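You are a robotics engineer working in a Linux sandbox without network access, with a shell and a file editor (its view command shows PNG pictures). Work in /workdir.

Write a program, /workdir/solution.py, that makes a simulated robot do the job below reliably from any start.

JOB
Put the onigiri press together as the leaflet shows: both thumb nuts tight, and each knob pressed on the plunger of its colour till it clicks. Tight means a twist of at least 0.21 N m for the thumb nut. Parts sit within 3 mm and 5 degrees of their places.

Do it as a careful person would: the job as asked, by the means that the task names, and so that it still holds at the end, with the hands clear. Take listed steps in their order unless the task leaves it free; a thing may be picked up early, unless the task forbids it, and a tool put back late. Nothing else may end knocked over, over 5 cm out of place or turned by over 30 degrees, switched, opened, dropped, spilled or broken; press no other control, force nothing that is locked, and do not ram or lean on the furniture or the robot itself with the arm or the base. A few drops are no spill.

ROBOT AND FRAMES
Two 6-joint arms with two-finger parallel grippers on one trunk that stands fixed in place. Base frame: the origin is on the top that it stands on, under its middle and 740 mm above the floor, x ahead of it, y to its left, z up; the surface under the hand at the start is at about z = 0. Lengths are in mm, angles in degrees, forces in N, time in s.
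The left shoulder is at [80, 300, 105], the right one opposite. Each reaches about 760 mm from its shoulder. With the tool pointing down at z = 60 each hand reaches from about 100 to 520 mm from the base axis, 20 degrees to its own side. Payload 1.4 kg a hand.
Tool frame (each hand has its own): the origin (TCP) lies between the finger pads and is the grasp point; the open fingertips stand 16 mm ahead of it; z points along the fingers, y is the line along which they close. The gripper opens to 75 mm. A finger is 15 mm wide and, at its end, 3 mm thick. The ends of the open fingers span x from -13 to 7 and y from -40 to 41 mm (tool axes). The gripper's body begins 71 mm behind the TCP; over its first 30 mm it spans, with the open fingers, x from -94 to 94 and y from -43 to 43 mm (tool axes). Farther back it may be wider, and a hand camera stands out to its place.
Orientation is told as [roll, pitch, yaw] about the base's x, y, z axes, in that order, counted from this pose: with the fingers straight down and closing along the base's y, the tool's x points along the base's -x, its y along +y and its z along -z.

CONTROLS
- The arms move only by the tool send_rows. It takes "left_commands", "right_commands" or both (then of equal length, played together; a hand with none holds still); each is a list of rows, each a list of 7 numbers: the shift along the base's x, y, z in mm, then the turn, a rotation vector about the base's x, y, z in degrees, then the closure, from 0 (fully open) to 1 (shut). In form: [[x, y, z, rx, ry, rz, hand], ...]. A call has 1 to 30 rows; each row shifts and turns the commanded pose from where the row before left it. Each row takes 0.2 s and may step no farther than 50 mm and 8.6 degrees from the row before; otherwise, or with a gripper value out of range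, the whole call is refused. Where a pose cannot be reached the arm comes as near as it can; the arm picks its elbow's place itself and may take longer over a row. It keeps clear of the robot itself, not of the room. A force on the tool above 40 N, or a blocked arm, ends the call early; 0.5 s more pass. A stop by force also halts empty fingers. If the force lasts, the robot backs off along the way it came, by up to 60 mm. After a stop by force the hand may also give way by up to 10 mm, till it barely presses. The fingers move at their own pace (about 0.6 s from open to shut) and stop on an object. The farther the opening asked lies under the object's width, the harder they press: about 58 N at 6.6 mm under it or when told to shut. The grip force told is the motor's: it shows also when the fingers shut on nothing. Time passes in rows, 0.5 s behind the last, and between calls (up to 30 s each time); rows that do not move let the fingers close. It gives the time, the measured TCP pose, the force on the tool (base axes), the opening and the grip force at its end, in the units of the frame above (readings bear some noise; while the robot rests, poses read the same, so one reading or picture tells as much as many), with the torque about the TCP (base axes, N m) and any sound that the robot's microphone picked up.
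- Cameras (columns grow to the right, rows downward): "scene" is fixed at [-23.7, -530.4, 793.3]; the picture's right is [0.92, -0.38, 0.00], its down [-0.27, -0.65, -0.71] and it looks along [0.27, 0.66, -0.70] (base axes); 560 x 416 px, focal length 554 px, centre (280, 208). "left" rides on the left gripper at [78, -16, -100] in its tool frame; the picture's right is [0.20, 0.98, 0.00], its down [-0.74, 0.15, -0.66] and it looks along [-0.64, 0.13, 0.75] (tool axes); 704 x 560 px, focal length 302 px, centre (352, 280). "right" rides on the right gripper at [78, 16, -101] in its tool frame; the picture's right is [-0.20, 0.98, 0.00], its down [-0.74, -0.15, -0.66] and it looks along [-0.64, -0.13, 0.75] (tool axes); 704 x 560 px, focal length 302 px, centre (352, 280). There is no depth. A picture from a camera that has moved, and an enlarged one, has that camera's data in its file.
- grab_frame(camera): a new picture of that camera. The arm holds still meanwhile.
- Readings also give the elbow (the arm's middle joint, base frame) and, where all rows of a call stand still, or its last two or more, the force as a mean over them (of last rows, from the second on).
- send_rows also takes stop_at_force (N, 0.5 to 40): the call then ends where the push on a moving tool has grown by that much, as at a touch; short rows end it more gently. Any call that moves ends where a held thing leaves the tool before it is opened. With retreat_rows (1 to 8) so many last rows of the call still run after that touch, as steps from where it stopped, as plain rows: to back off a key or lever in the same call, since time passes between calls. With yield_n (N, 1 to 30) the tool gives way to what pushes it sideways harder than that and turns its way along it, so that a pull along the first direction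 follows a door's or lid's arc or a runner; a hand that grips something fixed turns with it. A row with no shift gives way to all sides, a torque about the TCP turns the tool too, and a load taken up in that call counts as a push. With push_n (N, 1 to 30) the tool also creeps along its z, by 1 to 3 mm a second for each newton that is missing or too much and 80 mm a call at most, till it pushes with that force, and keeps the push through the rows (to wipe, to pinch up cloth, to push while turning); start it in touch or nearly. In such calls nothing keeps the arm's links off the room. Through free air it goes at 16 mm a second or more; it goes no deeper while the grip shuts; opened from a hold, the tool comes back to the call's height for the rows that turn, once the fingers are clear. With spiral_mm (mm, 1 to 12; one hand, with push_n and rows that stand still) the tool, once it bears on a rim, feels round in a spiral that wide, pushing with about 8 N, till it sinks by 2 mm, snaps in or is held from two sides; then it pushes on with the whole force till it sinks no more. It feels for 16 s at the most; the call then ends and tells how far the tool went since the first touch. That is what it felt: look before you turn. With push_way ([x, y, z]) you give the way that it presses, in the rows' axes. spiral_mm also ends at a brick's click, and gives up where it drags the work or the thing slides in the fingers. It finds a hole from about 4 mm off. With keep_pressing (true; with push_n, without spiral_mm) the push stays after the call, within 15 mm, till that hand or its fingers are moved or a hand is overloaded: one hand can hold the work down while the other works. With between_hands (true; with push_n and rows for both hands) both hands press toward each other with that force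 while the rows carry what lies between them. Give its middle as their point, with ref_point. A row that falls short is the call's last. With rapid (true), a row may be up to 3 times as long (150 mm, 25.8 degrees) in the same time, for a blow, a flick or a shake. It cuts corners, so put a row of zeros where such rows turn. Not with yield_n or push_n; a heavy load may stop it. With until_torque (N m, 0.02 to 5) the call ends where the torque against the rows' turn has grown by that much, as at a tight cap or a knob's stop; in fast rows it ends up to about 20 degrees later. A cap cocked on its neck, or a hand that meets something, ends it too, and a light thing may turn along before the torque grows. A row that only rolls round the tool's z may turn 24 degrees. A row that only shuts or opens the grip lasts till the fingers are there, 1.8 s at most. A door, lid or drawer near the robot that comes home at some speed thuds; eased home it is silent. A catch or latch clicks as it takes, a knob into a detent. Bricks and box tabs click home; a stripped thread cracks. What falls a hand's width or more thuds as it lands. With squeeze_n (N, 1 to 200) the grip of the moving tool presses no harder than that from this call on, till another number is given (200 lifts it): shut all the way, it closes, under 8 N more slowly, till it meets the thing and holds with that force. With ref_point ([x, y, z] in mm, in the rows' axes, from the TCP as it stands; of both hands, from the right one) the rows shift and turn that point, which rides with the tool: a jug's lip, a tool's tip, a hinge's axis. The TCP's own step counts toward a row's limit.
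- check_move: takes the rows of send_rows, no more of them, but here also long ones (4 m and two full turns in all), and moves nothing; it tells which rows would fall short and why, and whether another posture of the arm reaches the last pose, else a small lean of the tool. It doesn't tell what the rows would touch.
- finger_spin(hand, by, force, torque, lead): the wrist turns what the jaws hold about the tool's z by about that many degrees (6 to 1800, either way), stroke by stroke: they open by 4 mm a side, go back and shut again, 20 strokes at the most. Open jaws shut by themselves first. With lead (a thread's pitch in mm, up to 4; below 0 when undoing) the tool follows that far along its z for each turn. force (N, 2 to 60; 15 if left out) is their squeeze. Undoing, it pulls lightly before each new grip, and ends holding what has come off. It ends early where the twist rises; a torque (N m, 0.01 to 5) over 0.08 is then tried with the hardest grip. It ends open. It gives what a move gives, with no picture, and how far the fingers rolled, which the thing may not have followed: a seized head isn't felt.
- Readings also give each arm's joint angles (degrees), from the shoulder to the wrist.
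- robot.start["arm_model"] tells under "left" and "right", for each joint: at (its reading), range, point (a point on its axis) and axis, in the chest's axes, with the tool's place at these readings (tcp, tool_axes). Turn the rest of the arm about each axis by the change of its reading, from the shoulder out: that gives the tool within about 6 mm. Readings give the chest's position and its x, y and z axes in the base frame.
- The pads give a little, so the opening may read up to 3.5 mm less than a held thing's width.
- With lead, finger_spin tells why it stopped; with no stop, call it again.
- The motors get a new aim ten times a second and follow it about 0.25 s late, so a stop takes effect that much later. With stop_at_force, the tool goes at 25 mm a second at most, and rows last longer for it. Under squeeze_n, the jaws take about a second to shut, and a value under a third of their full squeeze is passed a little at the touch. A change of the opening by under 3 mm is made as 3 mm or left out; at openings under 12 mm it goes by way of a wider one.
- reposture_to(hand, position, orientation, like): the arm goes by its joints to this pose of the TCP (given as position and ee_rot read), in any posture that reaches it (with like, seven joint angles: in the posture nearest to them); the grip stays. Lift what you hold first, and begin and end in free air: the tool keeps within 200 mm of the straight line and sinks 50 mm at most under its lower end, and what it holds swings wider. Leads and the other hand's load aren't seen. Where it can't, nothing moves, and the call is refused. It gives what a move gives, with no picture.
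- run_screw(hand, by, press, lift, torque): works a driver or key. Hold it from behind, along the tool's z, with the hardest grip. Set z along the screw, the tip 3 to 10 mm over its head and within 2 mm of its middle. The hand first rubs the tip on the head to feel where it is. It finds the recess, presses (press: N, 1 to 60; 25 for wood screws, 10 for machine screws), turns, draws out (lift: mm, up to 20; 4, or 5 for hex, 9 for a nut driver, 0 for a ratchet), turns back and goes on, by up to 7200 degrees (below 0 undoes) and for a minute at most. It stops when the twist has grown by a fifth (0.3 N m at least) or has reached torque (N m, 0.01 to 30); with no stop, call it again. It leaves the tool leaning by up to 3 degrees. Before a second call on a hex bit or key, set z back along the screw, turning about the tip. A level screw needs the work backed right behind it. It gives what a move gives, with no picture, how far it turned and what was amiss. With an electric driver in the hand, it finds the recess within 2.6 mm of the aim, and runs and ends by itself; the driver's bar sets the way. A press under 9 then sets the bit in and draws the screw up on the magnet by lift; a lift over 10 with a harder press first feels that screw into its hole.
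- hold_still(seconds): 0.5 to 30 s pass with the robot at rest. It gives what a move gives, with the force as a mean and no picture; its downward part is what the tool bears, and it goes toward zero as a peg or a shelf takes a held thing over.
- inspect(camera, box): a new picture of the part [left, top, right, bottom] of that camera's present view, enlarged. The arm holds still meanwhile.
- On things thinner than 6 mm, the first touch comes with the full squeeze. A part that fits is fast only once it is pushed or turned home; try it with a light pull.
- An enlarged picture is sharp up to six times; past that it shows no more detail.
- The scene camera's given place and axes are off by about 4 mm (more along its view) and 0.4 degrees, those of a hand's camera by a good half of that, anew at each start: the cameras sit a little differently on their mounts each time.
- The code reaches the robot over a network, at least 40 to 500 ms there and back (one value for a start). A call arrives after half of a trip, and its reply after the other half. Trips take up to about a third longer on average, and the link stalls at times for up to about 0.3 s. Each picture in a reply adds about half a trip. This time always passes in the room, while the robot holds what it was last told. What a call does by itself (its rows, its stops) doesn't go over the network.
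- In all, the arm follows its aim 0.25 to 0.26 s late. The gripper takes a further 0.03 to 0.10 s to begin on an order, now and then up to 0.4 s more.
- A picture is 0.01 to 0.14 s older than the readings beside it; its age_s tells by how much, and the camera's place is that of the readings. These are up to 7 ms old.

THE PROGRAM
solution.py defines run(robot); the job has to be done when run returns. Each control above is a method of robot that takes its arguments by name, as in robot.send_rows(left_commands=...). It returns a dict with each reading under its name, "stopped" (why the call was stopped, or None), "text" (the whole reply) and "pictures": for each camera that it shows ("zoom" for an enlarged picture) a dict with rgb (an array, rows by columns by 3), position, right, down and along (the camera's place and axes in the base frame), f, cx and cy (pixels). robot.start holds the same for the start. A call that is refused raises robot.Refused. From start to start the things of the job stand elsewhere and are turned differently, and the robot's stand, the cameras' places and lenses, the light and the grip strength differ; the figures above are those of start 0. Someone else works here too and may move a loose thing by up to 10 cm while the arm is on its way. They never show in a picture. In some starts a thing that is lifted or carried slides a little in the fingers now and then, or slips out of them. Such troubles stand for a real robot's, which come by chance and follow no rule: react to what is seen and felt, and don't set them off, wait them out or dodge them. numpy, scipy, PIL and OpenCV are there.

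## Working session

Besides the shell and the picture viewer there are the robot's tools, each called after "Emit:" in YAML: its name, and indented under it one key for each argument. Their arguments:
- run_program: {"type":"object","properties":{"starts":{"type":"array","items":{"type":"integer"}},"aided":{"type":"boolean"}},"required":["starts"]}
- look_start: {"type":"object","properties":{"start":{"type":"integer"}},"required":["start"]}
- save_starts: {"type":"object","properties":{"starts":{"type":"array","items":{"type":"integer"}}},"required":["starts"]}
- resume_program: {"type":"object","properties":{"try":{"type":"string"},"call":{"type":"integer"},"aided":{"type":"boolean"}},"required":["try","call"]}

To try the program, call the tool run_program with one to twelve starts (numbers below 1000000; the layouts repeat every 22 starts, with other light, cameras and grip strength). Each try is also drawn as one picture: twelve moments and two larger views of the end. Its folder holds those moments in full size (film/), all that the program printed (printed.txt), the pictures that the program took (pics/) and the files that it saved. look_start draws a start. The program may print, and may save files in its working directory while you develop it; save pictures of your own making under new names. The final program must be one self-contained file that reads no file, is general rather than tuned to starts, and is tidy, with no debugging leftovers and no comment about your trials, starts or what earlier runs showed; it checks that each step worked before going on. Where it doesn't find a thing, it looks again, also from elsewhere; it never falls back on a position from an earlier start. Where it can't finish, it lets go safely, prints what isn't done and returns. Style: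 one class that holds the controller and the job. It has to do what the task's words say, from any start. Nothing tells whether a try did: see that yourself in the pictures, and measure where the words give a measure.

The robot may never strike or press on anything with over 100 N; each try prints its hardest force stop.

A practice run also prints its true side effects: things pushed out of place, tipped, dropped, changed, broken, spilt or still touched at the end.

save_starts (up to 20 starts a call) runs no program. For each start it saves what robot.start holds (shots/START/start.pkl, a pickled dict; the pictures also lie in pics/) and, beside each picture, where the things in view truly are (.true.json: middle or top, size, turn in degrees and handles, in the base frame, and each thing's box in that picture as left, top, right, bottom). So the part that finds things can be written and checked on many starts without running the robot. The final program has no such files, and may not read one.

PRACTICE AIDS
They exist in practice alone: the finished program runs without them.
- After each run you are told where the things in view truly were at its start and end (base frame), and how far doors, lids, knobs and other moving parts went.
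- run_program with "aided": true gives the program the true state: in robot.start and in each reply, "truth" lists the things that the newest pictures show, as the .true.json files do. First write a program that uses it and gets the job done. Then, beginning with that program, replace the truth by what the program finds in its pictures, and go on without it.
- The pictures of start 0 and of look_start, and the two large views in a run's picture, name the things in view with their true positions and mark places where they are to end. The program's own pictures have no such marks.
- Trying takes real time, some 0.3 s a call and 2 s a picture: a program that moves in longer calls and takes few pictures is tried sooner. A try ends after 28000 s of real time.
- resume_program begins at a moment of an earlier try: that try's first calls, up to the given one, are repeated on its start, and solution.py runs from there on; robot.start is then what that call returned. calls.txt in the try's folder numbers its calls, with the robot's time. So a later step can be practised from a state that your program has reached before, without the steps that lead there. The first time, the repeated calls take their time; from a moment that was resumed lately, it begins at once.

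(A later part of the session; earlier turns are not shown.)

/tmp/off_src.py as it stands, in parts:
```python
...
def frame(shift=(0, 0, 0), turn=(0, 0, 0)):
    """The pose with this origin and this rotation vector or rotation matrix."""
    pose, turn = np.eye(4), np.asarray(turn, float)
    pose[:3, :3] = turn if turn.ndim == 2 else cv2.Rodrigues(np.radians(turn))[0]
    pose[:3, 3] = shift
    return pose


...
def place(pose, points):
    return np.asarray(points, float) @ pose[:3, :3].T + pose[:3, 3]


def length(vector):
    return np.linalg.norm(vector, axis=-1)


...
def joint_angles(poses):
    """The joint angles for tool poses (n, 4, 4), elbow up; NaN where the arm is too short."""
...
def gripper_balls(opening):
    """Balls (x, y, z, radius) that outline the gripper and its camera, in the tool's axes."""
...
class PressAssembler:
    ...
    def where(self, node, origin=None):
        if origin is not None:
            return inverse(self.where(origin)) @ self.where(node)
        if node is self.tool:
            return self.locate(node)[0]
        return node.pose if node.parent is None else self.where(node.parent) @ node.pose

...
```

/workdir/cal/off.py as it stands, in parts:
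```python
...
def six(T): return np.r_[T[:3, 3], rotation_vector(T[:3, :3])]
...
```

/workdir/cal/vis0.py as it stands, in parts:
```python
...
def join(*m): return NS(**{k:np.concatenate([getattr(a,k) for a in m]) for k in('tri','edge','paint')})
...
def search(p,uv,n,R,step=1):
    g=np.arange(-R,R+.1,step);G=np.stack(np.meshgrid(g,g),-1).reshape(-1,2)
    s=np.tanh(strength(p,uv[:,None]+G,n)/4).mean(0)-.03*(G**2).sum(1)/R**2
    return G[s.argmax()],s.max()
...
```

```bash
cd /workdir && cat s/h_handle.py s/i_job.py
```

```text
    # ------------------------------------------------------------ choosing a grip

    def strain(self, poses):
        """A cost for each true tool pose that grows toward the joints' limits; infinite beyond."""
        joints = motor_angles(poses, self.errors)
        margins = self.margins(joints)
        return np.where(margins > 1.5, np.exp(-np.maximum(margins, 0) / 5) + abs(joints[:, 5]) / 900, np.inf)

    def put_costs(self, ways, goals, rise):
        """For each goal pose of a part and each way to grip it, the cost of lowering it there by rise."""
        puts = (np.array(goals)[:, None] @ np.array([way.pose for way in ways])).reshape(-1, 4, 4)
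        costs = self.strain(puts) + self.strain(flat(z=rise) @ puts)
        return costs.reshape(-1, len(ways)) + [way.cost for way in ways]

    def backed_off(self, poses, part):
        """The tool poses drawn back along the fingers, till these stand clear over the part."""
        poses = np.array(poses)
        top = place(self.where(part), part.corners)[:, 2].max()
        tips = poses[..., 2, 3] + 16 * poses[..., 2, 2]
        poses[..., :3, 3] += poses[..., :3, 2] * ((top + 14 - tips) / np.minimum(poses[..., 2, 2], -0.5))[..., None]
        return poses

    def room_along(self, start, end, opening, part):
        """How far the empty gripper stays from all things but this part on a straight move."""
        poses, balls = [start] + straight(start, end, 15), gripper_balls(opening)
        room, _ = self.clearances(poses, balls, [part])
        return min(room.min(), self.clearances([end], balls[balls[:, 3] > 0])[1][0])

    def put_room(self, part, way, goal, rise):
        return self.room_along(flat(z=rise) @ goal @ way.pose, goal @ way.pose, way.width + 8, part) + 2

    def choose_grip(self, part, goals, rise, barred=(), tolls=0):
        """The easiest grip that takes the part and lowers it by rise onto one of the goal poses."""
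        ways = grips(part)
        picks = self.where(part) @ np.array([way.pose for way in ways])
        hovers = self.backed_off(picks, part)
        costs = (self.put_costs(ways, goals, rise) + np.reshape(tolls, (-1, 1))
                 + self.strain(picks) + self.strain(hovers) + self.strain(flat(z=8) @ picks))
        costs[:, list(barred)] = np.inf
        best, pick_room = None, {}
        for flat_index in np.argsort(costs, axis=None):
            goal, i = divmod(flat_index, len(ways))
            if not np.isfinite(costs[goal, i]) or (best and costs[goal, i] > best.cost):
                break
            way = ways[i]
            if i not in pick_room:
                pick_room[i] = max((self.room_along(hovers[i], picks[i], opening, part) + gain, opening)
                                   for opening, gain in ((min(way.width + 24, 75), 2), (way.width + 12, 0)))
            room, opening = pick_room[i]
            if room > 4 and (best is None or costs[goal, i] + max(14 - room, 0) / 5 < best.cost):
                room = min(room, self.put_room(part, way, goals[goal], rise))
            cost = costs[goal, i] + max(14 - room, 0) / 5
            if room > 4 and (best is None or cost < best.cost):
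                best = Record(way=way, index=i, goal=goal, opening=opening, cost=cost)
        return best

    def free_places(self, part):
        """Upright poses for the part on free spots of the table, within the area where the parts lay."""
        spots = np.array([(x, y, 5) for x in range(120, 540, 20) for y in range(-200, 760, 20)
                          if cv2.pointPolygonTest(self.work_area, (x, y), True) > -5], float)
        poses = np.array([flat(*spot[:2], yaw=yaw) for spot in spots for yaw in self.table_turns(part)])
        balls = part_balls(part)[::3]
        room = self.clearances(poses, balls, [part])[0].reshape(len(spots), -1)
        worth = np.minimum(room, 55) - abs(length(spots - ARM_FOOT) - 270)[:, None] / 8
        best = np.argsort(-worth.max(1))[:24:4]
        return list(poses.reshape(len(spots), -1, 4, 4)[best][room[best] > 9])

    def table_turns(self, part):
        return np.arange(0, 360, 30) + (heading(self.press_axes()) if self.base.sure else 0)

    # ------------------------------------------------------------ picking

    def pick(self, part, goals, rise, tolls=0):
        """Finds the part and grips it so that it can go to one of the poses that goals() gives."""
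        barred = []
        for _ in range(8):
            if not self.survey([part]):
                raise Trouble('the %s is not to be found' % part.name)
            plan, planned_at = self.choose_grip(part, goals(), rise, barred, tolls), self.where(part)
            if plan is None:
                return None
            self.said('plan', part.name, plan.way.tilt, plan.opening, plan.cost)

            def in_place():
                shift = gap(planned_at, self.where(part))
                return part.sure and length(shift[:3]) < 6 and (length(shift[3:]) < 8 or not part.period)

            def grip_pose():
                return self.where(part) @ plan.way.pose

            self.closure = closure_for(plan.opening)
            hover = self.backed_off(grip_pose(), part)
            above = self.raised(hover, 105, self.balls(plan.opening))
            if above is not None:
                self.travel(above)
                self.look()
            if not in_place():
                continue
            hover = self.backed_off(grip_pose(), part)
            if not self.allowed([hover, grip_pose(), flat(z=8) @ grip_pose()]):
                barred.append(plan.index)
                continue
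            self.travel(motor_angles([hover], self.errors)[0])
            if part.name not in self.look(part) and part.name not in self.look():
                self.lose(part)
            if not in_place() or self.room_along(self.where(self.tool), grip_pose(), plan.opening, part) < 1:
                continue
            if self.glide(grip_pose()):
                self.settle(grip_pose(), 0.9)
                if self.grip(part, plan.way):
                    return plan
            self.open_to(plan.opening)
            self.glide(self.backed_off(self.where(self.tool), part))
            self.lose(part)
        raise Trouble('the %s could not be gripped' % part.name)

    def grip(self, part, way):
        """Shuts the fingers on the part, which squares it between the pads."""
        self.open_to(0)
        self.said('grip', part.name, self.reply['left_opening'], way.width)
        if abs(self.reply['left_opening'] - way.width + 1) > 4:
            return False
        self.attach(part, self.tool, (0.4, 3, 0.4, 2, 0.7, 3))
        squared = part.kind in ('plate', 'bar', 'nut') or length(way.jaws[:2, 3]) > 1
        axes = adjoint(inverse(way.jaws))
        information = axes.T @ np.diag([0, 16, 0, 6, 0, 6 * squared]) @ axes
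        slope = self.relate(self.tool, part)[1]
        self.learn(slope, information, information @ gap(part.pose, inverse(way.pose)))
        self.width = self.reply['left_opening']
        return True

    def holding(self):
        return self.reply['left_opening'] > max(self.width - 9, 4)

    def check_hold(self):
        if not self.holding():
            raise Trouble('the %s slipped out of the fingers' % self.held().name)

    def lose(self, part):
        """Takes the part to be missing, and somewhere near the spot under its last place."""
        pose = self.where(part)
        self.assume(part, None, flat(*pose[:2, 3], yaw=heading(pose)), 5 * ON_TABLE)
        part.sure, part.score = False, 0

    # ------------------------------------------------------------ placing

    def lift(self, height):
        """Raises the tool straight up by the height, or as far as it can go."""
        start = self.where(self.tool)
        poses = [flat(z=z) @ start for z in np.arange(1, height + 1)]
        reach = np.cumprod(self.margins(motor_angles(poses, self.errors)) > 0.7).sum()
        if reach:
            self.glide(poses[reach - 1], 8)

    def carry(self, part, target, height):
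        """Lifts the gripped part and brings it this high over the pose that target() gives."""
        self.lift(25)
        self.check_hold()
        self.look(part)
        self.travel(motor_angles([flat(z=height) @ target() @ inverse(part.pose)], self.errors)[0])
        self.check_hold()
        self.look()

    def line_up(self, part, target, height, beside, tolerance=0.6):
        """Holds the part this high over the pose that target() gives, by pictures of both."""
        for _ in range(5):
            self.settle(flat(z=height) @ target() @ inverse(part.pose), tolerance)
            self.check_hold()
            self.look(part, *beside)
            miss = gap(flat(z=height) @ target(), self.where(part))
            self.said('line_up', part.name, height, miss, 'hand', six(part.pose))
            if length(miss[:2]) < 1.3 * tolerance and length(miss[3:]) < 2 * tolerance:
                return

    def lower(self, part, target):
        """Lowers the part onto the target pose and feels round where it catches. Tells if it got there."""
        goal = self.readings_for([flat(z=-3) @ target() @ inverse(part.pose)])[0]
        goal = frame((self.command - self.tool.reading)[:3, 3] * [1, 1, 0]) @ goal
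        for radius in (0, 2.5, 4, 0):
            if radius:
                caught = flat(z=self.tool.reading[2, 3] - goal[2, 3] - 6) @ goal
                self.send([frame(caught[:3, 3] + [*polar(radius, angle), 0],
                                 flat(yaw=radius / 3 * np.sin(np.radians(2.5 * angle)))[:3, :3] @ goal[:3, :3])
                           for angle in range(0, 721, 45)])
            self.send(straight(self.command, goal, 4), stop_at_force=10)
            self.check_hold()
            miss = gap(target(), self.where(part))
            self.said('lowered', miss, self.reply['left_contact_force'], self.reply['stopped'])
            if miss[2] < 2.2:
                return True
        return False

    def release(self, part, parent, wider=12):
        """Takes the push off the part and opens the fingers a little."""
        self.attach(part, parent, (0.7, 0.7, 0.7, 1, 1, 1.5))
        push = gap(self.tool.reading, self.command)
        if length(push[:3]) > 4 or length(push[3:]) > 2:
            self.send(straight(self.command, self.tool.reading))
        self.open_to(min(self.width + wider, 75))

    def withdraw(self, part):
        self.lift(max(place(self.where(part), part.corners)[:, 2].max() + 28 - self.where(self.tool)[2, 3], 10))

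    def set_down(self, part, spot):
        """Stands the gripped part on the table at this pose."""
        self.carry(part, lambda: spot, 12)
        self.settle(flat(z=6) @ spot @ inverse(part.pose), 1.5)
        self.lower(part, lambda: spot)
        self.release(part, None)
        self.assume(part, None, flat(*part.pose[:2, 3], yaw=heading(part.pose)), 2 * ON_TABLE)
        self.withdraw(part)
        self.look(part)

    def move_aside(self, part, goals, rise):
        """Stands the part on a free spot from which it can go to one of the goal poses."""
        ways = grips(part)
        costs = self.put_costs(ways, goals, rise)
        fitting = [way for way, column in zip(ways, costs.T) if np.isfinite(column.min())
                   and self.put_room(part, way, goals[column.argmin()], rise) > 9]
        spots = self.free_places(part)
        if not spots:
            raise Trouble('there is no free spot for the %s' % part.name)
        tolls = np.minimum(self.put_costs(fitting, spots, 50).min(1), 9) if fitting else 0
        plan = self.pick(part, lambda: spots, 15, tolls)
        if plan is None:
            raise Trouble('there is no way to grip the %s' % part.name)
        self.set_down(part, spots[plan.goal])

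    def put_back(self, part):
        """Stands the gripped part on whichever free spot the present grip can reach."""
        way = Record(pose=inverse(part.pose), width=self.width, cost=0)
        spots = self.free_places(part)
        costs = self.put_costs([way], spots, 15)[:, 0] if spots else []
        for i in np.argsort(costs):
            if np.isfinite(costs[i]) and self.put_room(part, way, spots[i], 15) > 5:
                return self.set_down(part, spots[i])
        raise Trouble('there is no free spot for the %s' % part.name)

    # ------------------------------------------------------------ where the parts belong

    def press_axes(self):
        """The base's pose with x toward the robot's right, where the round mould belongs."""
        pose = self.where(self.base)
        return pose if pose[1, 0] < 0 else pose @ flat(yaw=180)

    def seat(self, part):
        """Where the part comes to rest when it is let down in its place, before any pressing or turning."""
        if part.kind == 'plate':
            return self.press_axes() @ flat(z=SLAB_TOP)
        if part.kind == 'bar':
            return self.press_axes() @ flat(z=SHOULDER)
        if part.kind == 'nut':
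            side = -1 if part.name.startswith('first') else 1
            return self.press_axes() @ flat(side * POST, 0, THREAD_TOP - NUT_LEAD_IN)
        stud = self.where(self.plate) @ flat(PITCH * (list(COLOURS).index(part.shape) - 1))
        if part.kind == 'ring':
            return stud @ flat(z=PLATE_TOP)
        below = self.where(self.under(part)[0], None)
        if part.kind == 'plunger':
            return stud @ flat(*place(inverse(stud), below[:3, 3])[:2], STUD_TOP)
        return stud @ flat(*place(inverse(stud) @ below, STEM_TOP * UP)[:2], STUD_TOP + STEM_TOP - KNOB_BORE)

    def under(self, part):
        """The part that it goes on or into, if that is small enough to be pictured with it."""
        name = {'ring': 'mould plate', 'plunger': '%s ring' % part.shape, 'knob': '%s plunger' % part.shape}
        return [self.parts[name[part.kind]]] if part.kind in name else []

    def seats(self, part):
        return [self.seat(part) @ flat(yaw=turn) for turn in range(0, 360, part.period or 15)]

    def misplacement(self, part):
        """How far the part is from its place, as a twist."""
        seat = self.seat(part)
        if part.kind == 'nut' and part.fast:
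            seat = seat @ flat(z=SHOULDER + BAR_TOP - THREAD_TOP + NUT_LEAD_IN)
        turn = heading(inverse(seat) @ self.where(part))
        if part.period and part.kind != 'nut':
            turn = part.period * round(turn / part.period)
        return gap(seat @ flat(yaw=turn), self.where(part))

    def in_place(self, part):
        if part.parent is not self.base:
            return False
        miss = self.misplacement(part)
        return length(miss[:2]) < 3 and abs(miss[2]) < 3 and length(miss[3:5]) < 4 and abs(miss[5]) < 5.5

    def confirm(self, part):
        """Looks at a part that was just fitted, from elsewhere if need be, and tells if it is in place."""
        seen = part.name in self.look(part, *self.under(part))
        for _ in range(3):
            if seen and self.in_place(part):
                break
            self.view_points(place(self.where(part), part.corners[::len(part.corners) // 8]), close=True)
            seen |= part.name in self.look(part, *self.under(part))
        self.said('confirm', part.name, seen, self.misplacement(part))
        if not seen:
            self.lose(part)
        return self.in_place(part)

    # ------------------------------------------------------------ the steps

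    def fit(self, part):
        """Takes a part from where it lies and lets it down in its place."""
        entry = ENTRIES[part.kind]
        plan = self.pick(part, lambda: self.seats(part), entry + 12)
        if plan is None:
            return self.move_aside(part, self.seats(part), entry + 12)

        def target():
            return self.seats(part)[plan.goal]

        self.carry(part, target, entry + 10)
        for _ in range(3):
            self.line_up(part, target, entry + 3, self.under(part))
            if self.lower(part, target):
                break
            self.glide(flat(z=entry + 4) @ target() @ inverse(part.pose), 6)
            self.look()
        else:
            raise Trouble('the %s does not go into its place' % part.name)
        if part.kind == 'knob':
            self.press_home(part, target)
        self.release(part, self.base)
        self.withdraw(part)
        self.confirm(part)

    def press_home(self, knob, target):
        """Presses the gripped knob straight down, ever harder, till it clicks."""
        upright = self.where(knob) @ inverse(knob.pose)
        joints, trim = motor_angles([upright], self.errors)[0], np.zeros(6)

        def pressing(force):
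            return tool_poses(joints[None] + yielding(joints, knob.pose[:3, 3], -force) + trim)[0]

        self.snapped, force = False, 0
        while not self.snapped and self.reply['left_contact_force'][2] < 36 and force < 60:
            force += 3
            pushed = self.send(straight(self.command, pressing(force), 3))
            self.said('press', force, self.reply['left_contact_force'], self.reply['left_torque'], gap(upright, self.where(self.tool)), self.tool.joints - joints, joint_angles(self.command[None])[0] - self.tool.joints)
            if not pushed:
                break
            level = flat(z=self.where(self.tool)[2, 3] - upright[2, 3]) @ upright
            trim += 0.5 * (motor_angles([level], self.errors)[0] - self.tool.joints)
        knob.fast = self.snapped
        trim[:] = 0
        self.send(straight(self.command, pressing(0), 5))

    def choose_sweep(self, nut):
        """The grip that turns the nut farthest in one stroke, with the nut's first and last angle."""
        seat, angles, best = self.seat(nut), np.arange(0, 720, 5), None
        turned = np.array([seat @ flat(yaw=angle) for angle in angles])
        for way in grips(nut, range(-35, 40, 5))[:15]:
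            high, low = flat(z=6) @ turned @ way.pose, flat(z=-10) @ turned @ way.pose
            free = np.all([self.margins(motor_angles(poses, self.errors)) > 3.5 for poses in (high, low)], 0)
            free[free] = self.clearances(flat(z=10) @ low[free], gripper_balls(48), [nut, self.base, self.bar])[0] > 7
            edges = np.flatnonzero(np.diff(np.r_[0, free, 0])).reshape(-1, 2)
            for first, after in edges:
                span = angles[after - 1] - angles[first] - 5
                worth = min(span // 45 * 45, 180) - 3 * abs(way.tilt)
                if span >= 45 and (best is None or worth > best.worth):
                    spare = (span - min(span // 45 * 45, 180)) / 2
                    best = Record(way=way, first=angles[after - 1] - spare, last=angles[first] + 5 + spare, worth=worth)
        if best is None:
            raise Trouble('the %s cannot be turned there' % nut.name)
        return best

    def tighten(self, nut):
        """Screws the nut down, stroke by stroke about its own axis, till the twist is well over the mark."""
        sweep, turned = self.choose_sweep(nut), 0
        self.said('sweep', sweep.way.tilt, sweep.first, sweep.last)

        def angle():
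            """The nut's angle, counted for the flats on which a stroke would begin."""
            return sweep.first + 4 - (sweep.first + 4 - heading(inverse(self.seat(nut)) @ self.where(nut))) % 45

        def arc_of(start, end, rise, hold):
            axis = self.seat(nut)
            height = (inverse(axis) @ self.where(nut))[2, 3] + rise
            angles = np.linspace(start, end, int(abs(end - start) / 16) + 2)
            return list(self.readings_for([axis @ flat(z=height, yaw=turn) @ hold for turn in angles]))

        self.closure, now = closure_for(48), angle()
        start = self.seat(nut) @ flat(z=self.misplacement(nut)[2] + 1.5, yaw=now) @ sweep.way.pose
        self.travel(motor_angles([self.backed_off(start, nut)], self.errors)[0])
        self.look(nut)
        self.glide(start)
        while not nut.fast:
            if turned > 9 * 360:
                raise Trouble('the %s does not come tight' % nut.name)
            self.move(arc_of(now, angle(), 1.5, sweep.way.pose), rapid=True)
            self.look(nut)
            now = angle()
            nut.pose = nut.pose @ flat(yaw=now - heading(inverse(self.seat(nut)) @ self.where(nut)))
            self.settle(flat(z=1.5) @ self.where(nut) @ sweep.way.pose, 2)
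            if not self.grip(nut, sweep.way):
                raise Trouble('the %s could not be gripped' % nut.name)
            aim, hold = sweep.last, inverse(nut.pose)

            def reached():
                return now + 90 - (now + 90 - heading(inverse(self.seat(nut)) @ self.where(nut))) % 360

            if not self.send(arc_of(now, aim, -3, hold)[1:], until_torque=0.3, rapid=True):
                aim = reached()
                while not nut.fast and aim > sweep.last:
                    aim -= 4
                    self.send(arc_of(aim, aim, -3, hold) * 2)
                    self.said('twist', aim, reached(), self.reply['left_torque'], self.reply['left_contact_force'])
                    nut.fast = self.reply['left_torque'][2] > TIGHT and reached() - aim > 3.5
            self.said('stroke', now, reached(), (inverse(self.seat(nut)) @ self.where(nut))[:3, 3], self.reply['left_torque'], self.reply['left_contact_force'])
            turned, now = turned + now - reached(), reached()
            self.release(nut, self.base, 20)
        self.withdraw(nut)
        if not self.confirm(nut):
            nut.fast = False
            raise Trouble('the %s has jammed above the bar' % nut.name)

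    # ------------------------------------------------------------ the job

    def park_right_arm(self):
        """Draws the right hand up and back, out of the left arm's way."""
        poses = [read_pose(self.robot.start, 'right')]
        for goal in (frame((370, -297, 150), DOWN), flat(260, -420, 160, -30) @ frame(turn=DOWN)):
            poses += straight(poses[-1], goal, 30, 7)
        self.take(self.robot.send_rows(right_commands=rows_through(poses, 0.0)))

    def done(self, part):
        return self.in_place(part) and (part.fast or part.kind not in ('nut', 'knob'))

    def steps(self):
        """The parts in the leaflet's order."""
        return [part for kind in ENTRIES for part in self.parts.values() if part.kind == kind]

    def recover(self):
        """After a mishap: gets the hand clear and empty."""
        part = self.held()
        if part and not self.holding():
            self.lose(part)
        if self.held() and part.kind == 'nut' and self.misplacement(part)[2] < 2 > length(self.misplacement(part)[:2]) / 2:
            self.release(part, self.base)
            self.withdraw(part)
        elif self.held():
            self.put_back(part)
        else:
            self.open_to(max(self.reply['left_opening'], 44))
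            self.lift(40)

    def begin(self):
        self.park_right_arm()
        self.glide(flat(z=25) @ self.where(self.tool))
        self.look()
        self.survey(list(self.parts.values()))
        spots = [self.where(part)[:2, 3] for part in self.known()]
        self.work_area = cv2.convexHull(np.float32(spots))

    def step(self, part):
        if not self.survey([self.base]):
            raise Trouble('the base is not to be found')
        if part.kind == 'nut' and part.parent is self.base:
            self.tighten(part)
        else:
            self.fit(part)

    def assemble(self):
        for part in self.steps():
            for _ in range(6):
                if self.done(part):
                    break
                try:
                    self.step(part)
                except (Trouble, self.robot.Refused) as trouble:
                    self.mishap(trouble)
                    self.recover()
            self.finished(part)
            if not self.done(part):
                return
```

```bash
cd /workdir && cat s/z_dev.py x/full.py cal/off.py cal/p1.py cal/p4.py cal/cm.py
```

```text
# ---------------------------------------------------------------- DEV ONLY
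import time, pickle, os, traceback
np.set_printoptions(precision=2, suppress=True, linewidth=200)
class Spy:
    def __init__(s, robot): s.r = robot; s.start = robot.start; s.Refused = robot.Refused; s.n = 0; s.t = 0; s.last = None
    def __getattr__(s, name):
        def call(**k):
            s.n += 1; r = getattr(s.r, name)(**k); s.t = r.get('time_s', s.t); s.last = r
            if name not in ('grab_frame', 'inspect'):
                t = r['text']; extra = [l for l in t.splitlines() if not l.startswith(('left_', 'right_', 'time_s', 'chest', 'left joints', 'right joints'))]
                if (extra or r.get('stopped')) and 'every row' not in t: LOG('   <', name, r.get('stopped'), ' | '.join(l for l in extra if not l.startswith('stopped'))[:300])
            return r
        return call
T0 = time.time(); LOGF = open('log.txt', 'w'); SPY = []
def LOG(*a):
    print(f'[{SPY[0].n} t{SPY[0].t:.0f}]' if SPY else '', *a, file=LOGF, flush=True)
def six(T): return np.r_[T[:3, 3], rotation_vector(T[:3, :3])]
class Dev(PressAssembler):
    npic = 0
    def __init__(s, robot):
        SPY.append(Spy(robot)); s.notes = []; super().__init__(SPY[0])
    def note(s, view, part, fit, contrast=None):
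        s.view = view
        if fit is not None: s.notes.append((part, fit, contrast))
    def look(s, *a, **k):
        s.notes = []; s.view = None; t0 = time.process_time(); fits = super().look(*a, **k)
        if s.view is not None:
            im = s.view.rgb[..., ::-1].copy()
            for part, fit, contrast in s.notes:
                if contrast is None or fit.good:
                    for (u, v), e in zip(pixels(s.view, place(fit.pose, fit.points)), fit.errors):
                        cv2.circle(im, (int(u * 8 - 4), int(v * 8 - 4)), 7, ((255, 0, 0) if fit.fair else (0, 0, 255)) if abs(e) < 1.2 else (0, 0, 0), -1, cv2.LINE_AA, 3)
            cv2.imwrite(f'fit{SPY[0].n:04d}.jpg', im)
        LOG(f'  look x{(s.view.f if s.view else 0) / s.lens.f:.1f} {time.process_time() - t0:.1f}s', '; '.join(
            f"{''.join(w[:3] for w in p.name.split())}{'' if c is None else '?'}{'' if f.good else '~' if f.fair else '!'} q{f.quality:.2f} v{f.share:.1f}" + (f' s{f.surprise:.0f}' if getattr(f, 'surprise', 0) > 6 else '') + (f' c{f.colour:.1f}' if f.colour < .6 else '')
            for p, f, c in s.notes if (c is None and f.share > .25) or f.good))
        return fits
    def state(s):
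        for p in s.parts.values():
            if p.pose is not None: LOG('    ', p.name, 'sure' if p.sure else 'hint', six(s.where(p)))
        LOG('    errors', s.errors, 'cam', gap(s.mount, s.camera.pose))
    def mishap(s, t):
        LOG('MISHAP', repr(t), '|', ' < '.join(f'{f.name}:{f.lineno}' for f in traceback.extract_tb(t.__traceback__)[::-1]))
    def finished(s, part):
        LOG('DONE' if s.done(part) else 'FAILED', part.name, 'wall', round(time.time() - T0)); s.checkpoint(part.name.replace(' ', '_'))
    def said(s, *w): LOG(*[round(float(x), 2) if isinstance(x, (float, np.floating)) else x for x in w])
    def checkpoint(s, name):
        LOG('CHECKPOINT', name, 'call', SPY[0].n)
        pickle.dump((SPY[0].n, {k: v for k, v in vars(s).items() if k not in ('robot', 'notes', 'view')}), open(name + '.pkl', 'wb'))
    @classmethod
    def restore(cls, robot, path):
        s = cls.__new__(cls); SPY.append(Spy(robot)); SPY[0].n, d = pickle.load(open('/workdir/runs/' + path + '.pkl', 'rb'))
        vars(s).update(d); s.robot = SPY[0]; s.notes = []
        for p in s.parts.values(): vars(p).setdefault('fast', False)
        vars(s).setdefault('snapped', False); vars(s).setdefault('work_area', np.float32([[100,0],[500,0],[500,400],[100,400]]))
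        return s
def run(robot):
    a = Dev(robot) if not FROM else Dev.restore(robot, FROM)
    try:
        if not FROM:
            a.begin(); LOG('survey', len(a.known()), len(a.visited)); a.checkpoint('survey')
        a.assemble()
        print('END', [p.name for p in a.steps() if not a.done(p)], 'cpu', round(time.process_time()))
    except Exception:
        LOG(traceback.format_exc()); a.checkpoint('error'); print('CRASH')
    a.state()
import os;os.environ['OMP_NUM_THREADS']='1';os.environ['OPENBLAS_NUM_THREADS']='1'
import sys,pickle,glob,time,json
exec(compile(''.join(open(f).read() for f in sorted(glob.glob('/workdir/s/[a-x]_*.py'))),'/tmp/off_src.py','exec'))
open('/tmp/off_src.py','w').write(''.join(open(f).read() for f in sorted(glob.glob('/workdir/s/[a-x]_*.py'))))
np.set_printoptions(precision=2, suppress=True, linewidth=200)
def six(T): return np.r_[T[:3, 3], rotation_vector(T[:3, :3])]
def tpose(t):
    T=flat(*t['centre'][:2],0,t['yaw']);n=t['name']
    return T@flat(0,-4.3 if 'triangle' in n else .8 if 'heart' in n else 0)
def restore(path):
    s=PressAssembler.__new__(PressAssembler);vars(s).update(pickle.load(open('/workdir/runs/'+path+'.pkl','rb'))[1]);return s
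FILL={7:[('green knob',250,420)],3:[('thumb nut',300,430)],20:[('thumb nut',330,350)]}
def layout(k):
    a=PressAssembler(Record(start=pickle.load(open(f'/workdir/shots/{k}/start.pkl','rb'))))
    th=json.load(open(f'/workdir/shots/{k}/pics/000_right.true.json'))['things']+[dict(name=n,centre=[x,y,0],yaw=0) for n,x,y in FILL.get(k,[])]
    for t in th:
        for p in a.parts.values():
            if p.pose is None and (t['name'].split()[-2:]==p.name.split()[-2:] or p.kind=='base' and 'press base' in t['name']):
                a.assume(p,None,tpose(t),ON_TABLE);p.sure=True;break
    a.place_leaflet();return a
from off import *
for k in map(int,sys.argv[1:]):
    a=layout(k);P=a.parts;out=[];t0=time.time();Z=20
    steps=[(a.plate,lambda:a.press_axes()@flat(z=Z),10)]
    steps+=[(P[s+' ring'],lambda s=s:a.stud(s)@flat(z=PLATE_TOP),6.5) for s in('heart','triangle','round')]
    steps+=[(P[s+' plunger'],lambda s=s:a.stud(s)@flat(z=STUD_TOP),29.6) for s in('heart','triangle','round')]
    steps+=[(a.bar,lambda:a.press_axes()@flat(z=SHOULDER),36)]
    steps+=[(P[n+' thumb nut'],lambda x=x:a.press_axes()@flat(x,0,102),12) for n,x in(('first',-POST),('second',POST))]
    steps+=[(P[COLOURS[s]+' knob'],lambda s=s:a.stud(s)@flat(z=STUD_TOP+75),15) for s in COLOURS]
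    for p,seat,e in steps:
        goals=[seat()@flat(yaw=t) for t in np.arange(0,360,p.period or 15)]
        pl=a.choose_grip(p,goals,e+12);n=''.join(w[:2] for w in p.name.split())
        out.append(f'{n}:{pl.way.tilt}/{pl.cost:.0f}' if pl else f'**{n}@r{length((p.pose[:3,3]-ARM_FOOT)[:2]):.0f}**')
        a.assume(p,None,goals[pl.goal if pl else 0],ON_TABLE)
    print(k,f'{time.time()-t0:.0f}s',*out,flush=True)
from off import *
def diag(a,p,rise):
    ways=grips(p);holds=np.array([w.pose for w in ways]);picks=a.where(p)@holds;hov=a.backed_off(picks,p)
    ok=np.isfinite(a.strain(picks)+a.strain(hov)+a.strain(flat(z=8)@picks))
    rooms=np.array([max(a.room_along(hov[i],picks[i],o,p) for o in (min(ways[i].width+24,75),ways[i].width+12)) if ok[i] else -99 for i in range(len(ways))])
    put=a.put_costs(ways,a.seats(p),rise).min(0)
    print(p.name,six(a.where(p)),'leaflet',a.leaflet,'reach',ok.sum(),'room>4',(rooms>4).sum(),'put ok',(np.isfinite(put)&(rooms>4)).sum())
    for i in np.argsort(-rooms)[:5]: print('  ',round(rooms[i],1),ways[i].tilt,ways[i].jaws[:2,3],motor_angles(picks[[i]],a.errors)[0].round(),put[i].round(1))
    print('   near',[(q.name,q.sure,round(length((a.where(q)-a.where(p))[:2,3]))) for q in a.parts.values() if q is not p and q.pose is not None and length((a.where(q)-a.where(p))[:2,3])<160])
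if __name__=='__main__':
    a=restore('025_start18/round_plunger');diag(a,a.bar,49)
    a=restore('025_start16/first_thumb_nut');diag(a,a.parts['second thumb nut'],16)
    a=restore('025_start3/error');print(a.tool.joints,a.clearances([a.where(a.tool)],a.balls()),[a.raised(a.where(a.tool),h,a.balls()) for h in (105,135,165)])
    for p in a.parts.values(): print(p.name,a.where(p)[:3,3],end='; ')
from off import *
import re
D=pickle.load(open(sorted(glob.glob('../runs/*/cm.pkl'))[-1],'rb'));R=[]
for T,o,c,t in D:
    m=re.search(r'short: row ([\d, ]+)',t);rows=m.group(1).strip() if m else ''
    s=re.search(r'short by ([\d.]+) mm',t);R.append((c,rows,float(s.group(1)) if s else 0,'body' in t))
for lo in range(-12,30,4):
    S=[r for r in R if lo<=r[0]<lo+4];print(lo,len(S),'ok',sum(r[1]=='' for r in S),'row2',sum(r[1]=='2' for r in S),'row1',sum('1' in r[1] for r in S),'body',sum(r[3] for r in S))
```

```bash
cd /workdir && cat x/c1.py; cd cal; python3 - <<'E'
from off import *
import re,collections
D=pickle.load(open('../runs/027_start16/cm.pkl','rb'))
c=collections.Counter(re.sub(r'[-\d.]+','N',t) for T,o,cl,t in D)
for k,v in c.most_common(8): print(v,k[:600])
for T,o,cl,t in D[:400:60]: print(six(T),o,round(cl,1),t[:400])
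E
```

```text
def run(robot):
    a = Dev(robot); out = []; a.lift(20)
    import re
    p = a.parts['second thumb nut']; M = flat(260, 300, 130) @ frame(turn=DOWN)
    a.travel(motor_angles([M], a.errors)[0])
    rnd = np.random.default_rng(0); ways = grips(p, range(-50, 20, 5))
    for n in range(900):
        w = ways[rnd.integers(len(ways))]; r = rnd.uniform(70, 130); z = rnd.choice([0, 0, 0, 30, 60, 100]); o = rnd.choice([30, 41, 53, 70])
        T = flat(60 + r, 300, z, rnd.uniform(0, 45)) @ w.pose; q = joint_angles(T[None])
        if a.margins(q)[0] < 1: continue
        B = gripper_balls(o); c = (block_distances(place(T, B[:, :3]), ROBOT_BLOCKS[:2]) - B[:, 3]).min()
        if not -12 < c < 30: continue
        H = frame((110, 0, 0)) @ T
        if a.margins(joint_angles(H[None]))[0] < 1: H = frame((60, 0, -z / 2)) @ T
        t = a.robot.r.check_move(left_commands=rows_through([a.command, H, T], closure_for(o)))['text']
        out.append((T, o, c, t))
    pickle.dump(out, open('cm.pkl', 'wb'))
167 left hand would fall short: row N (row N: the arm would meet the robot's body; short by N mm and N degrees; no clear posture reaches the last pose from here; it does with the tool turned by [N, N, N] degrees about the base axes)
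120 every row is in reach
52 left hand would fall short: row N (row N: the arm would meet the robot's body; short by N mm and N degrees; no clear posture reaches the last pose from here)
[ 180.53  298.54   49.93  -51.97 -142.02  -13.93] 70 26.9 every row is in reach
[ 181.18  300.91   80.14  -66.59 -162.21   -2.91] 30 2.3 every row is in reach
[ 183.45  297.54   19.8  -148.61   96.44    6.49] 70 1.7 left hand would fall short: row 2 (row 2: the arm would meet the robot's body; short by 23.0 mm and 0.0 degrees; no clear posture reaches the last pose from here; it does with the tool turned by [-28.0, 11.0, 2.0] degrees about the base axes)
[159.72 302.68  19.8  129.34 120.11  -5.65] 30 5.0 left hand would fall short: row 2 (row 2: the arm would meet the robot's body; short by 31.0 mm and 0.0 degrees; no clear posture reaches the last pose from here; it does with the tool turned by [2.0, 30.0, -3.0] degrees about the base axes)
[ 167.22  301.56   20.1   106.71 -118.84   23.66] 53 12.9 left hand would fall short: row 2 (row 2: the arm would meet the robot's body; short by 7.0 mm and 0.0 degrees; no clear posture reaches the last pose from here; it does with the tool turned by [-15.0, 2.0, 0.0] degrees about the base axes)
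[187.37 296.99  49.53 -90.16 145.68   7.89] 70 17.0 left hand would fall short: row 2 (row 2: the arm would meet the robot's body; short by 3.0 mm and 0.0 degrees; no clear posture reaches the last pose from here; it does with the tool turned by [-13.0, 7.0, 0.0] degrees about the base axes)
```

```bash
cd /workdir/cal; cat > cm2.py <<'E'
from off import *
import re
import matplotlib; matplotlib.use('Agg'); import matplotlib.pyplot as plt
D=pickle.load(open('../runs/027_start16/cm.pkl','rb'));R=[]
for T,o,c,t in D:
    s=re.search(r'short by ([\d.]+) mm and ([\d.]+)',t)
    if s and 'row 2 (' in t and 'row 1' not in t and float(s.group(2))<1: R.append((frame((float(s.group(1)),0,0))@T,o,1))
    elif not s: R.append((T,o,0))
fig,ax=plt.subplots(2,2,figsize=(13,10))
for T,o,b in R:
    B=gripper_balls(o);P=place(T,B[:,:3]);r=length(P[:,:2]-[60,300])-B[:,3];i=r.argmin()
    col='r' if b else 'g'
    ax[0,0].plot(r[i],P[i,2],'.',color=col); ax[0,1].plot(B[i,0]+np.random.randn(),r[i],'.',color=col)
    ax[1,0].plot(*P[i,:2],'.',color=col); q=joint_angles(T[None])[0]; ax[1,1].plot(q[5],r[i],'.',color=col)
for a,t in zip(ax.ravel(),['r vs z','ball x vs r','xy','roll vs r']):a.set_title(t)
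plt.savefig('../v/cm.png',dpi=70)
E
python3 cm2.py
```

```text
Traceback (most recent call last):
  File "/workdir/cal/cm2.py", line 3, in <module>
    import matplotlib; matplotlib.use('Agg'); import matplotlib.pyplot as plt
    ^^^^^^^^^^^^^^^^^
ModuleNotFoundError: No module named 'matplotlib'
```

```bash
cd /workdir/cal; cat > cm2.py <<'E'
from off import *
import re
from scipy.optimize import least_squares
D=pickle.load(open('../runs/027_start16/cm.pkl','rb'));R=[]
for T,o,c,t in D:
    s=re.search(r'short by ([\d.]+) mm and ([\d.]+)',t)
    if s and 'row 2 (' in t and 'row 1' not in t and float(s.group(2))<1: R.append((frame((float(s.group(1)),0,0))@T,o,1))
    elif not s: R.append((T,o,0))
if __name__=='__main__':
  rows=[]
  for T,o,b in R:
    B=gripper_balls(o);P=place(T,B[:,:3]);r=length(P[:,:2]-[60,300])-B[:,3];i=r.argmin();q=joint_angles(T[None])[0]
    if b: rows.append(np.r_[q[5],r[i],o,B[i,:3],P[i]-[60,300,0],q[1:5],T[0,3]-60,T[2,3]])
  rows=np.array(rows);print(len(rows))
  for r in rows[np.argsort(rows[:,0])][::4]: print(' '.join('%4.0f'%x for x in r))
E
python3 cm2.py
```

```text
219
-115   96   30  -86  -35  -92   94  -46  164  -28  137   69   95  182   80
-110   91   30  -72  -35  -60   91  -38   91  -25  147   61   81  148   20
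-101   83   53  -58  -44  -60   86  -30   85  -28  149   60   85  145   20
 -93   81   53  -30  -44  -60   88  -10   84  -29  149   61   80  134   20
 -83   85   30  -44    0 -170  129  -26  193  -30  150   59   85  131   20
 -80   79   53  -16  -44  -60   87   -8   80  -29  150   59   90  132   20
 -77   71   70  -16  -52  -92   78  -12  140  -30  145   66   95  134   50
 -70   79   30   -2  -35  -92   87    4  172  -33  138   74   85  123   80
 -68   83   41   -2  -38  -92   91    5  110  -30  150   57   81  131   20
 -62   86   53  -30  -44  -60   87  -36   57  -12  152   54  117  149   20
 -60   87   30  -58  -35  -60   79  -52   88  -18  147   70  126  155   79
 -58   82   30   -2  -35  -60   88  -14   78  -21  150   58  103  125   20
 -55   83   53   -2  -44  -92   84  -36   94   -6  152   54  120  145   20
 -52   83   30   -2  -35  -60   88  -22  131  -18  141   75  114  130   80
 -51   75   41  -16  -38  -92   70  -45   73   -1  156   51  128  144   19
 -50   83   30   -2  -35  -60   89  -21   78  -17  148   59  102  122   20
 -47   62   70    6  -59  -50   60  -13   68  -11  149   59  109  120   20
 -46   77   41    6  -44  -50   75  -15   68  -10  148   59  108  120   20
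 -43   84   53  -30  -44  -60   81  -44   64    3  148   63  129  149   49
 -40   70   53    6  -50  -50   67  -19   64   -1  148   59  114  121   20
 -39   74   30  -30  -35  -60   70  -44   34    9  153   55  127  132   19
 -33   77   53    6  -50  -50   72  -28  119    0  138   78  119  126   79
 -29   74   53    6  -50  -50   67  -31   85   10  142   70  120  122   49
 -20   68   41   80  -16 -101   87    2  147    7  136   65  101  111   20
 -15   69   41   80  -16 -101   88   -9  148   12  134   67  100  104   20
 -13   55   70    6  -38   16   53  -15   12   20  134   70  103   92   19
 -11   61   53    6  -30   16   59  -16   71    6  129   84   99   89   79
  -1   67   53   80  -16 -101   85  -15  147   10  133   67   90  104   20
  16   52   30   80  -16 -101   56  -44  113  -23  146   52   91  134   20
  21   67   53    6   40  -20   64   20   66   14  138   74   67  102   49
  24   51   41   80  -16 -101   35  -60  151  -32  145   67   90   91   50
  26   68   41    6   41  -40   61   29   54    8  143   64   70   99   19
  29   58   70   80  -16 -101   37  -67  113  -34  152   58   92   99   20
  31   83   30    6   39  -50   77   30   98   -8  139   70   76  108   50
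  33   81   30   -2   35  -60   79   41   60   11  146   61   62  120   19
  34   84   41   -2   38  -60   83   39  116    2  141   76   56  133   79
  35   70   53    6   50  -50   65   28  130  -26  136   74   87  106   80
  37   87   30   -2   35  -60   86   39   94   -0  142   69   63  126   49
  39   75   41    6   44  -50   72   22   68   -7  146   60   74  114   20
  41   77   41    6   44  -50   74   21  129  -17  136   77   77  115   80
  43   72   53    6   50  -50   69   21   71  -18  147   59   83  115   20
  47   83   30    6   39  -50   83   11   70  -25  148   57   90  120   20
  52   88   30   -2   35  -92   86   42  149  -13  144   73   57  144   79
  54   83   41   -2   38  -60   89   20  106  -19  144   67   74  128   50
  58   71   70    6   59  -50   71    9   70  -25  148   57   90  129   20
  59   70   70   -2   52  -92   78    8  140  -32  143   63   99  130   50
  60   84   41   -2   38  -60   91   14   78  -19  149   58   77  130   20
  64   79   53   -2   44  -60   86    9   79  -23  149   58   81  130   20
  71   79   53   -2   44  -60   87    1   80  -28  149   58   90  130   20
  78   71   70  -16   52  -60   79    8   80  -29  150   59   90  132   20
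  83   88   30  -44    0 -170  122   55  186  -28  151   58   85  139   20
  96   72   30  -44    0 -170   97   67  173  -32  156   55   75  152   20
  97   87   41  -44   38  -60   92   21   86  -29  149   61  100  136   20
 101   72   70  -58   52  -60   75   28   85  -28  149   60   95  143   20
 104   89   30  -58   35  -92   94   20  123  -27  148   63  105  135   20
```

```bash
cd /workdir/cal; cat > cm3.py <<'E'
from cm2 import *
Ts=np.array([T for T,o,b in R]);b=np.array([x[2] for x in R])>0
def dist(p,K):
    top,cx=p[:2];S=p[2:].reshape(K,4)
    P=np.einsum('nij,kj->nki',Ts[:,:3,:3],S[:,:3])+Ts[:,None,:3,3]
    d=np.sqrt(((P[...,:2]-[cx,300])**2).sum(-1)+np.maximum(P[...,2]-top,0)**2)-S[:,3]
    return d
def res(p,K):
    d=dist(p,K).min(1);return np.where(b,d,np.minimum(d,0))
rnd=np.random.default_rng(0)
for K in (2,3,4,5):
    best=None
    for i in range(25):
        p=np.r_[rnd.uniform(60,200),60,np.c_[rnd.uniform(-60,80,K),rnd.uniform(-30,30,K),rnd.uniform(-150,0,K),rnd.uniform(80,120,K)].ravel()]
        s=least_squares(res,p,args=(K,),loss='soft_l1',f_scale=1,max_nfev=80)
        if best is None or s.cost<best.cost: best=s
    print(K,round(best.cost),np.sqrt((best.fun[b]**2).mean()).round(2),np.median(abs(best.fun[b])).round(2),best.x[:2]);print(np.c_[best.x[2:].reshape(K,4),np.bincount(dist(best.x,K)[b].argmin(1),minlength=K)])
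E
python3 cm3.py
```

```text
2 625 3.98 1.7 [199.29 187.52]
[[  0.84 -56.82  42.46  43.92  44.  ]
 [-19.85   2.16   3.5   17.32 175.  ]]
3 682 5.47 2.28 [113.88 145.91]
[[ -22.02  -18.33  -26.03   34.53   75.  ]
 [ -22.42   17.25  -19.85   35.24  107.  ]
 [ 236.29  -44.86 -293.93  283.97   37.  ]]
4 484 4.0 1.75 [118.33 152.35]
[[  -63.15    -2.56   -40.19    61.65    53.  ]
 [   -9.69    19.54   -14.76    20.6     78.  ]
 [    0.98   -20.75   -13.19    11.9     44.  ]
 [ 4835.68  -115.79 -6155.45  7729.47    44.  ]]
5 373 3.39 1.24 [117.21 153.95]
[[ -83.4     5.22 -904.42  811.6    46.  ]
 [ 728.08  -23.55 -902.61 1062.08   40.  ]
 [  -9.27   18.82  -13.27   19.22   70.  ]
 [ -87.2     2.28  -37.47   73.57   20.  ]
 [  -8.13  -21.69   -9.99   14.96   43.  ]]
```

```bash
cd /workdir/cal; cat > cm3.py <<'E'
from cm2 import *
Ts=np.array([T for T,o,b in R]);b=np.array([x[2] for x in R])>0;O=np.array([x[1] for x in R])
def dist(p,K):
    top,cx=p[:2];S=p[2:].reshape(K,4)
    P=np.einsum('nij,kj->nki',Ts[:,:3,:3],S[:,:3])+Ts[:,None,:3,3]
    d=np.sqrt(((P[...,:2]-[cx,300])**2).sum(-1)+np.maximum(P[...,2]-top,0)**2)-S[:,3]
    return d
def res(p,K):
    d=dist(p,K).min(1);return np.where(b,d,np.minimum(d,0))
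rnd=np.random.default_rng(0)
for K in (2,3,4,5,6):
    best=None
    for i in range(30):
        p=np.r_[rnd.uniform(60,200),60,np.c_[rnd.uniform(-60,80,K),rnd.uniform(-30,30,K),rnd.uniform(-150,0,K),rnd.uniform(80,120,K)].ravel()]
        s=least_squares(res,p,args=(K,),loss='soft_l1',f_scale=1,max_nfev=60,bounds=(np.r_[30,50,[-100,-60,-260,30]*K],np.r_[300,75,[100,60,20,160]*K]))
        if best is None or s.cost<best.cost: best=s
    print(K,round(best.cost),np.sqrt((best.fun[b]**2).mean()).round(2),np.median(abs(best.fun[b])).round(2),best.x[:2]);print(np.c_[best.x[2:].reshape(K,4),np.bincount(dist(best.x,K)[b].argmin(1),minlength=K)])
E
python3 cm3.py
```

```text
2 844 6.24 3.0 [105.24  75.  ]
[[ 80.07 -22.28 -76.1   62.11  21.  ]
 [-31.86  -0.28 -60.11 118.79 198.  ]]
3 765 5.78 2.7 [109.76  75.  ]
[[  4.25  60.   -65.7   55.07  36.  ]
 [-34.13  -1.02 -57.38 118.17 162.  ]
 [ 80.64 -22.3  -77.84  61.58  21.  ]]
4 649 5.27 2.14 [121.61  75.  ]
[[-64.1   -0.73 -86.71 119.79  46.  ]
 [ -6.51  46.75 -54.74  68.94  81.  ]
 [-14.25 -21.22 -67.18  94.51  66.  ]
 [ 69.07 -21.5  -65.47  61.75  26.  ]]
5 723 5.84 2.54 [109.97  74.91]
[[-56.59  14.79 -67.91 103.63  25.  ]
 [-27.41  -8.83 -55.64 109.59  95.  ]
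 [-25.17 -20.56 -90.45  42.4    0.  ]
 [ 80.67 -22.31 -77.91  61.63  21.  ]
 [ -7.74  44.27 -55.45  71.86  78.  ]]
6 620 5.41 1.86 [110.78  75.  ]
[[  84.61  -20.99 -114.41   64.68    4.  ]
 [ -52.83   -0.83  -74.97  119.29   68.  ]
 [ -55.64   13.78  -86.4   101.7     0.  ]
 [  -7.66  -21.02  -55.31   91.6    57.  ]
 [  81.26  -23.52  -72.4    57.16   16.  ]
 [  -4.51   48.56  -54.12   66.87   74.  ]]
```

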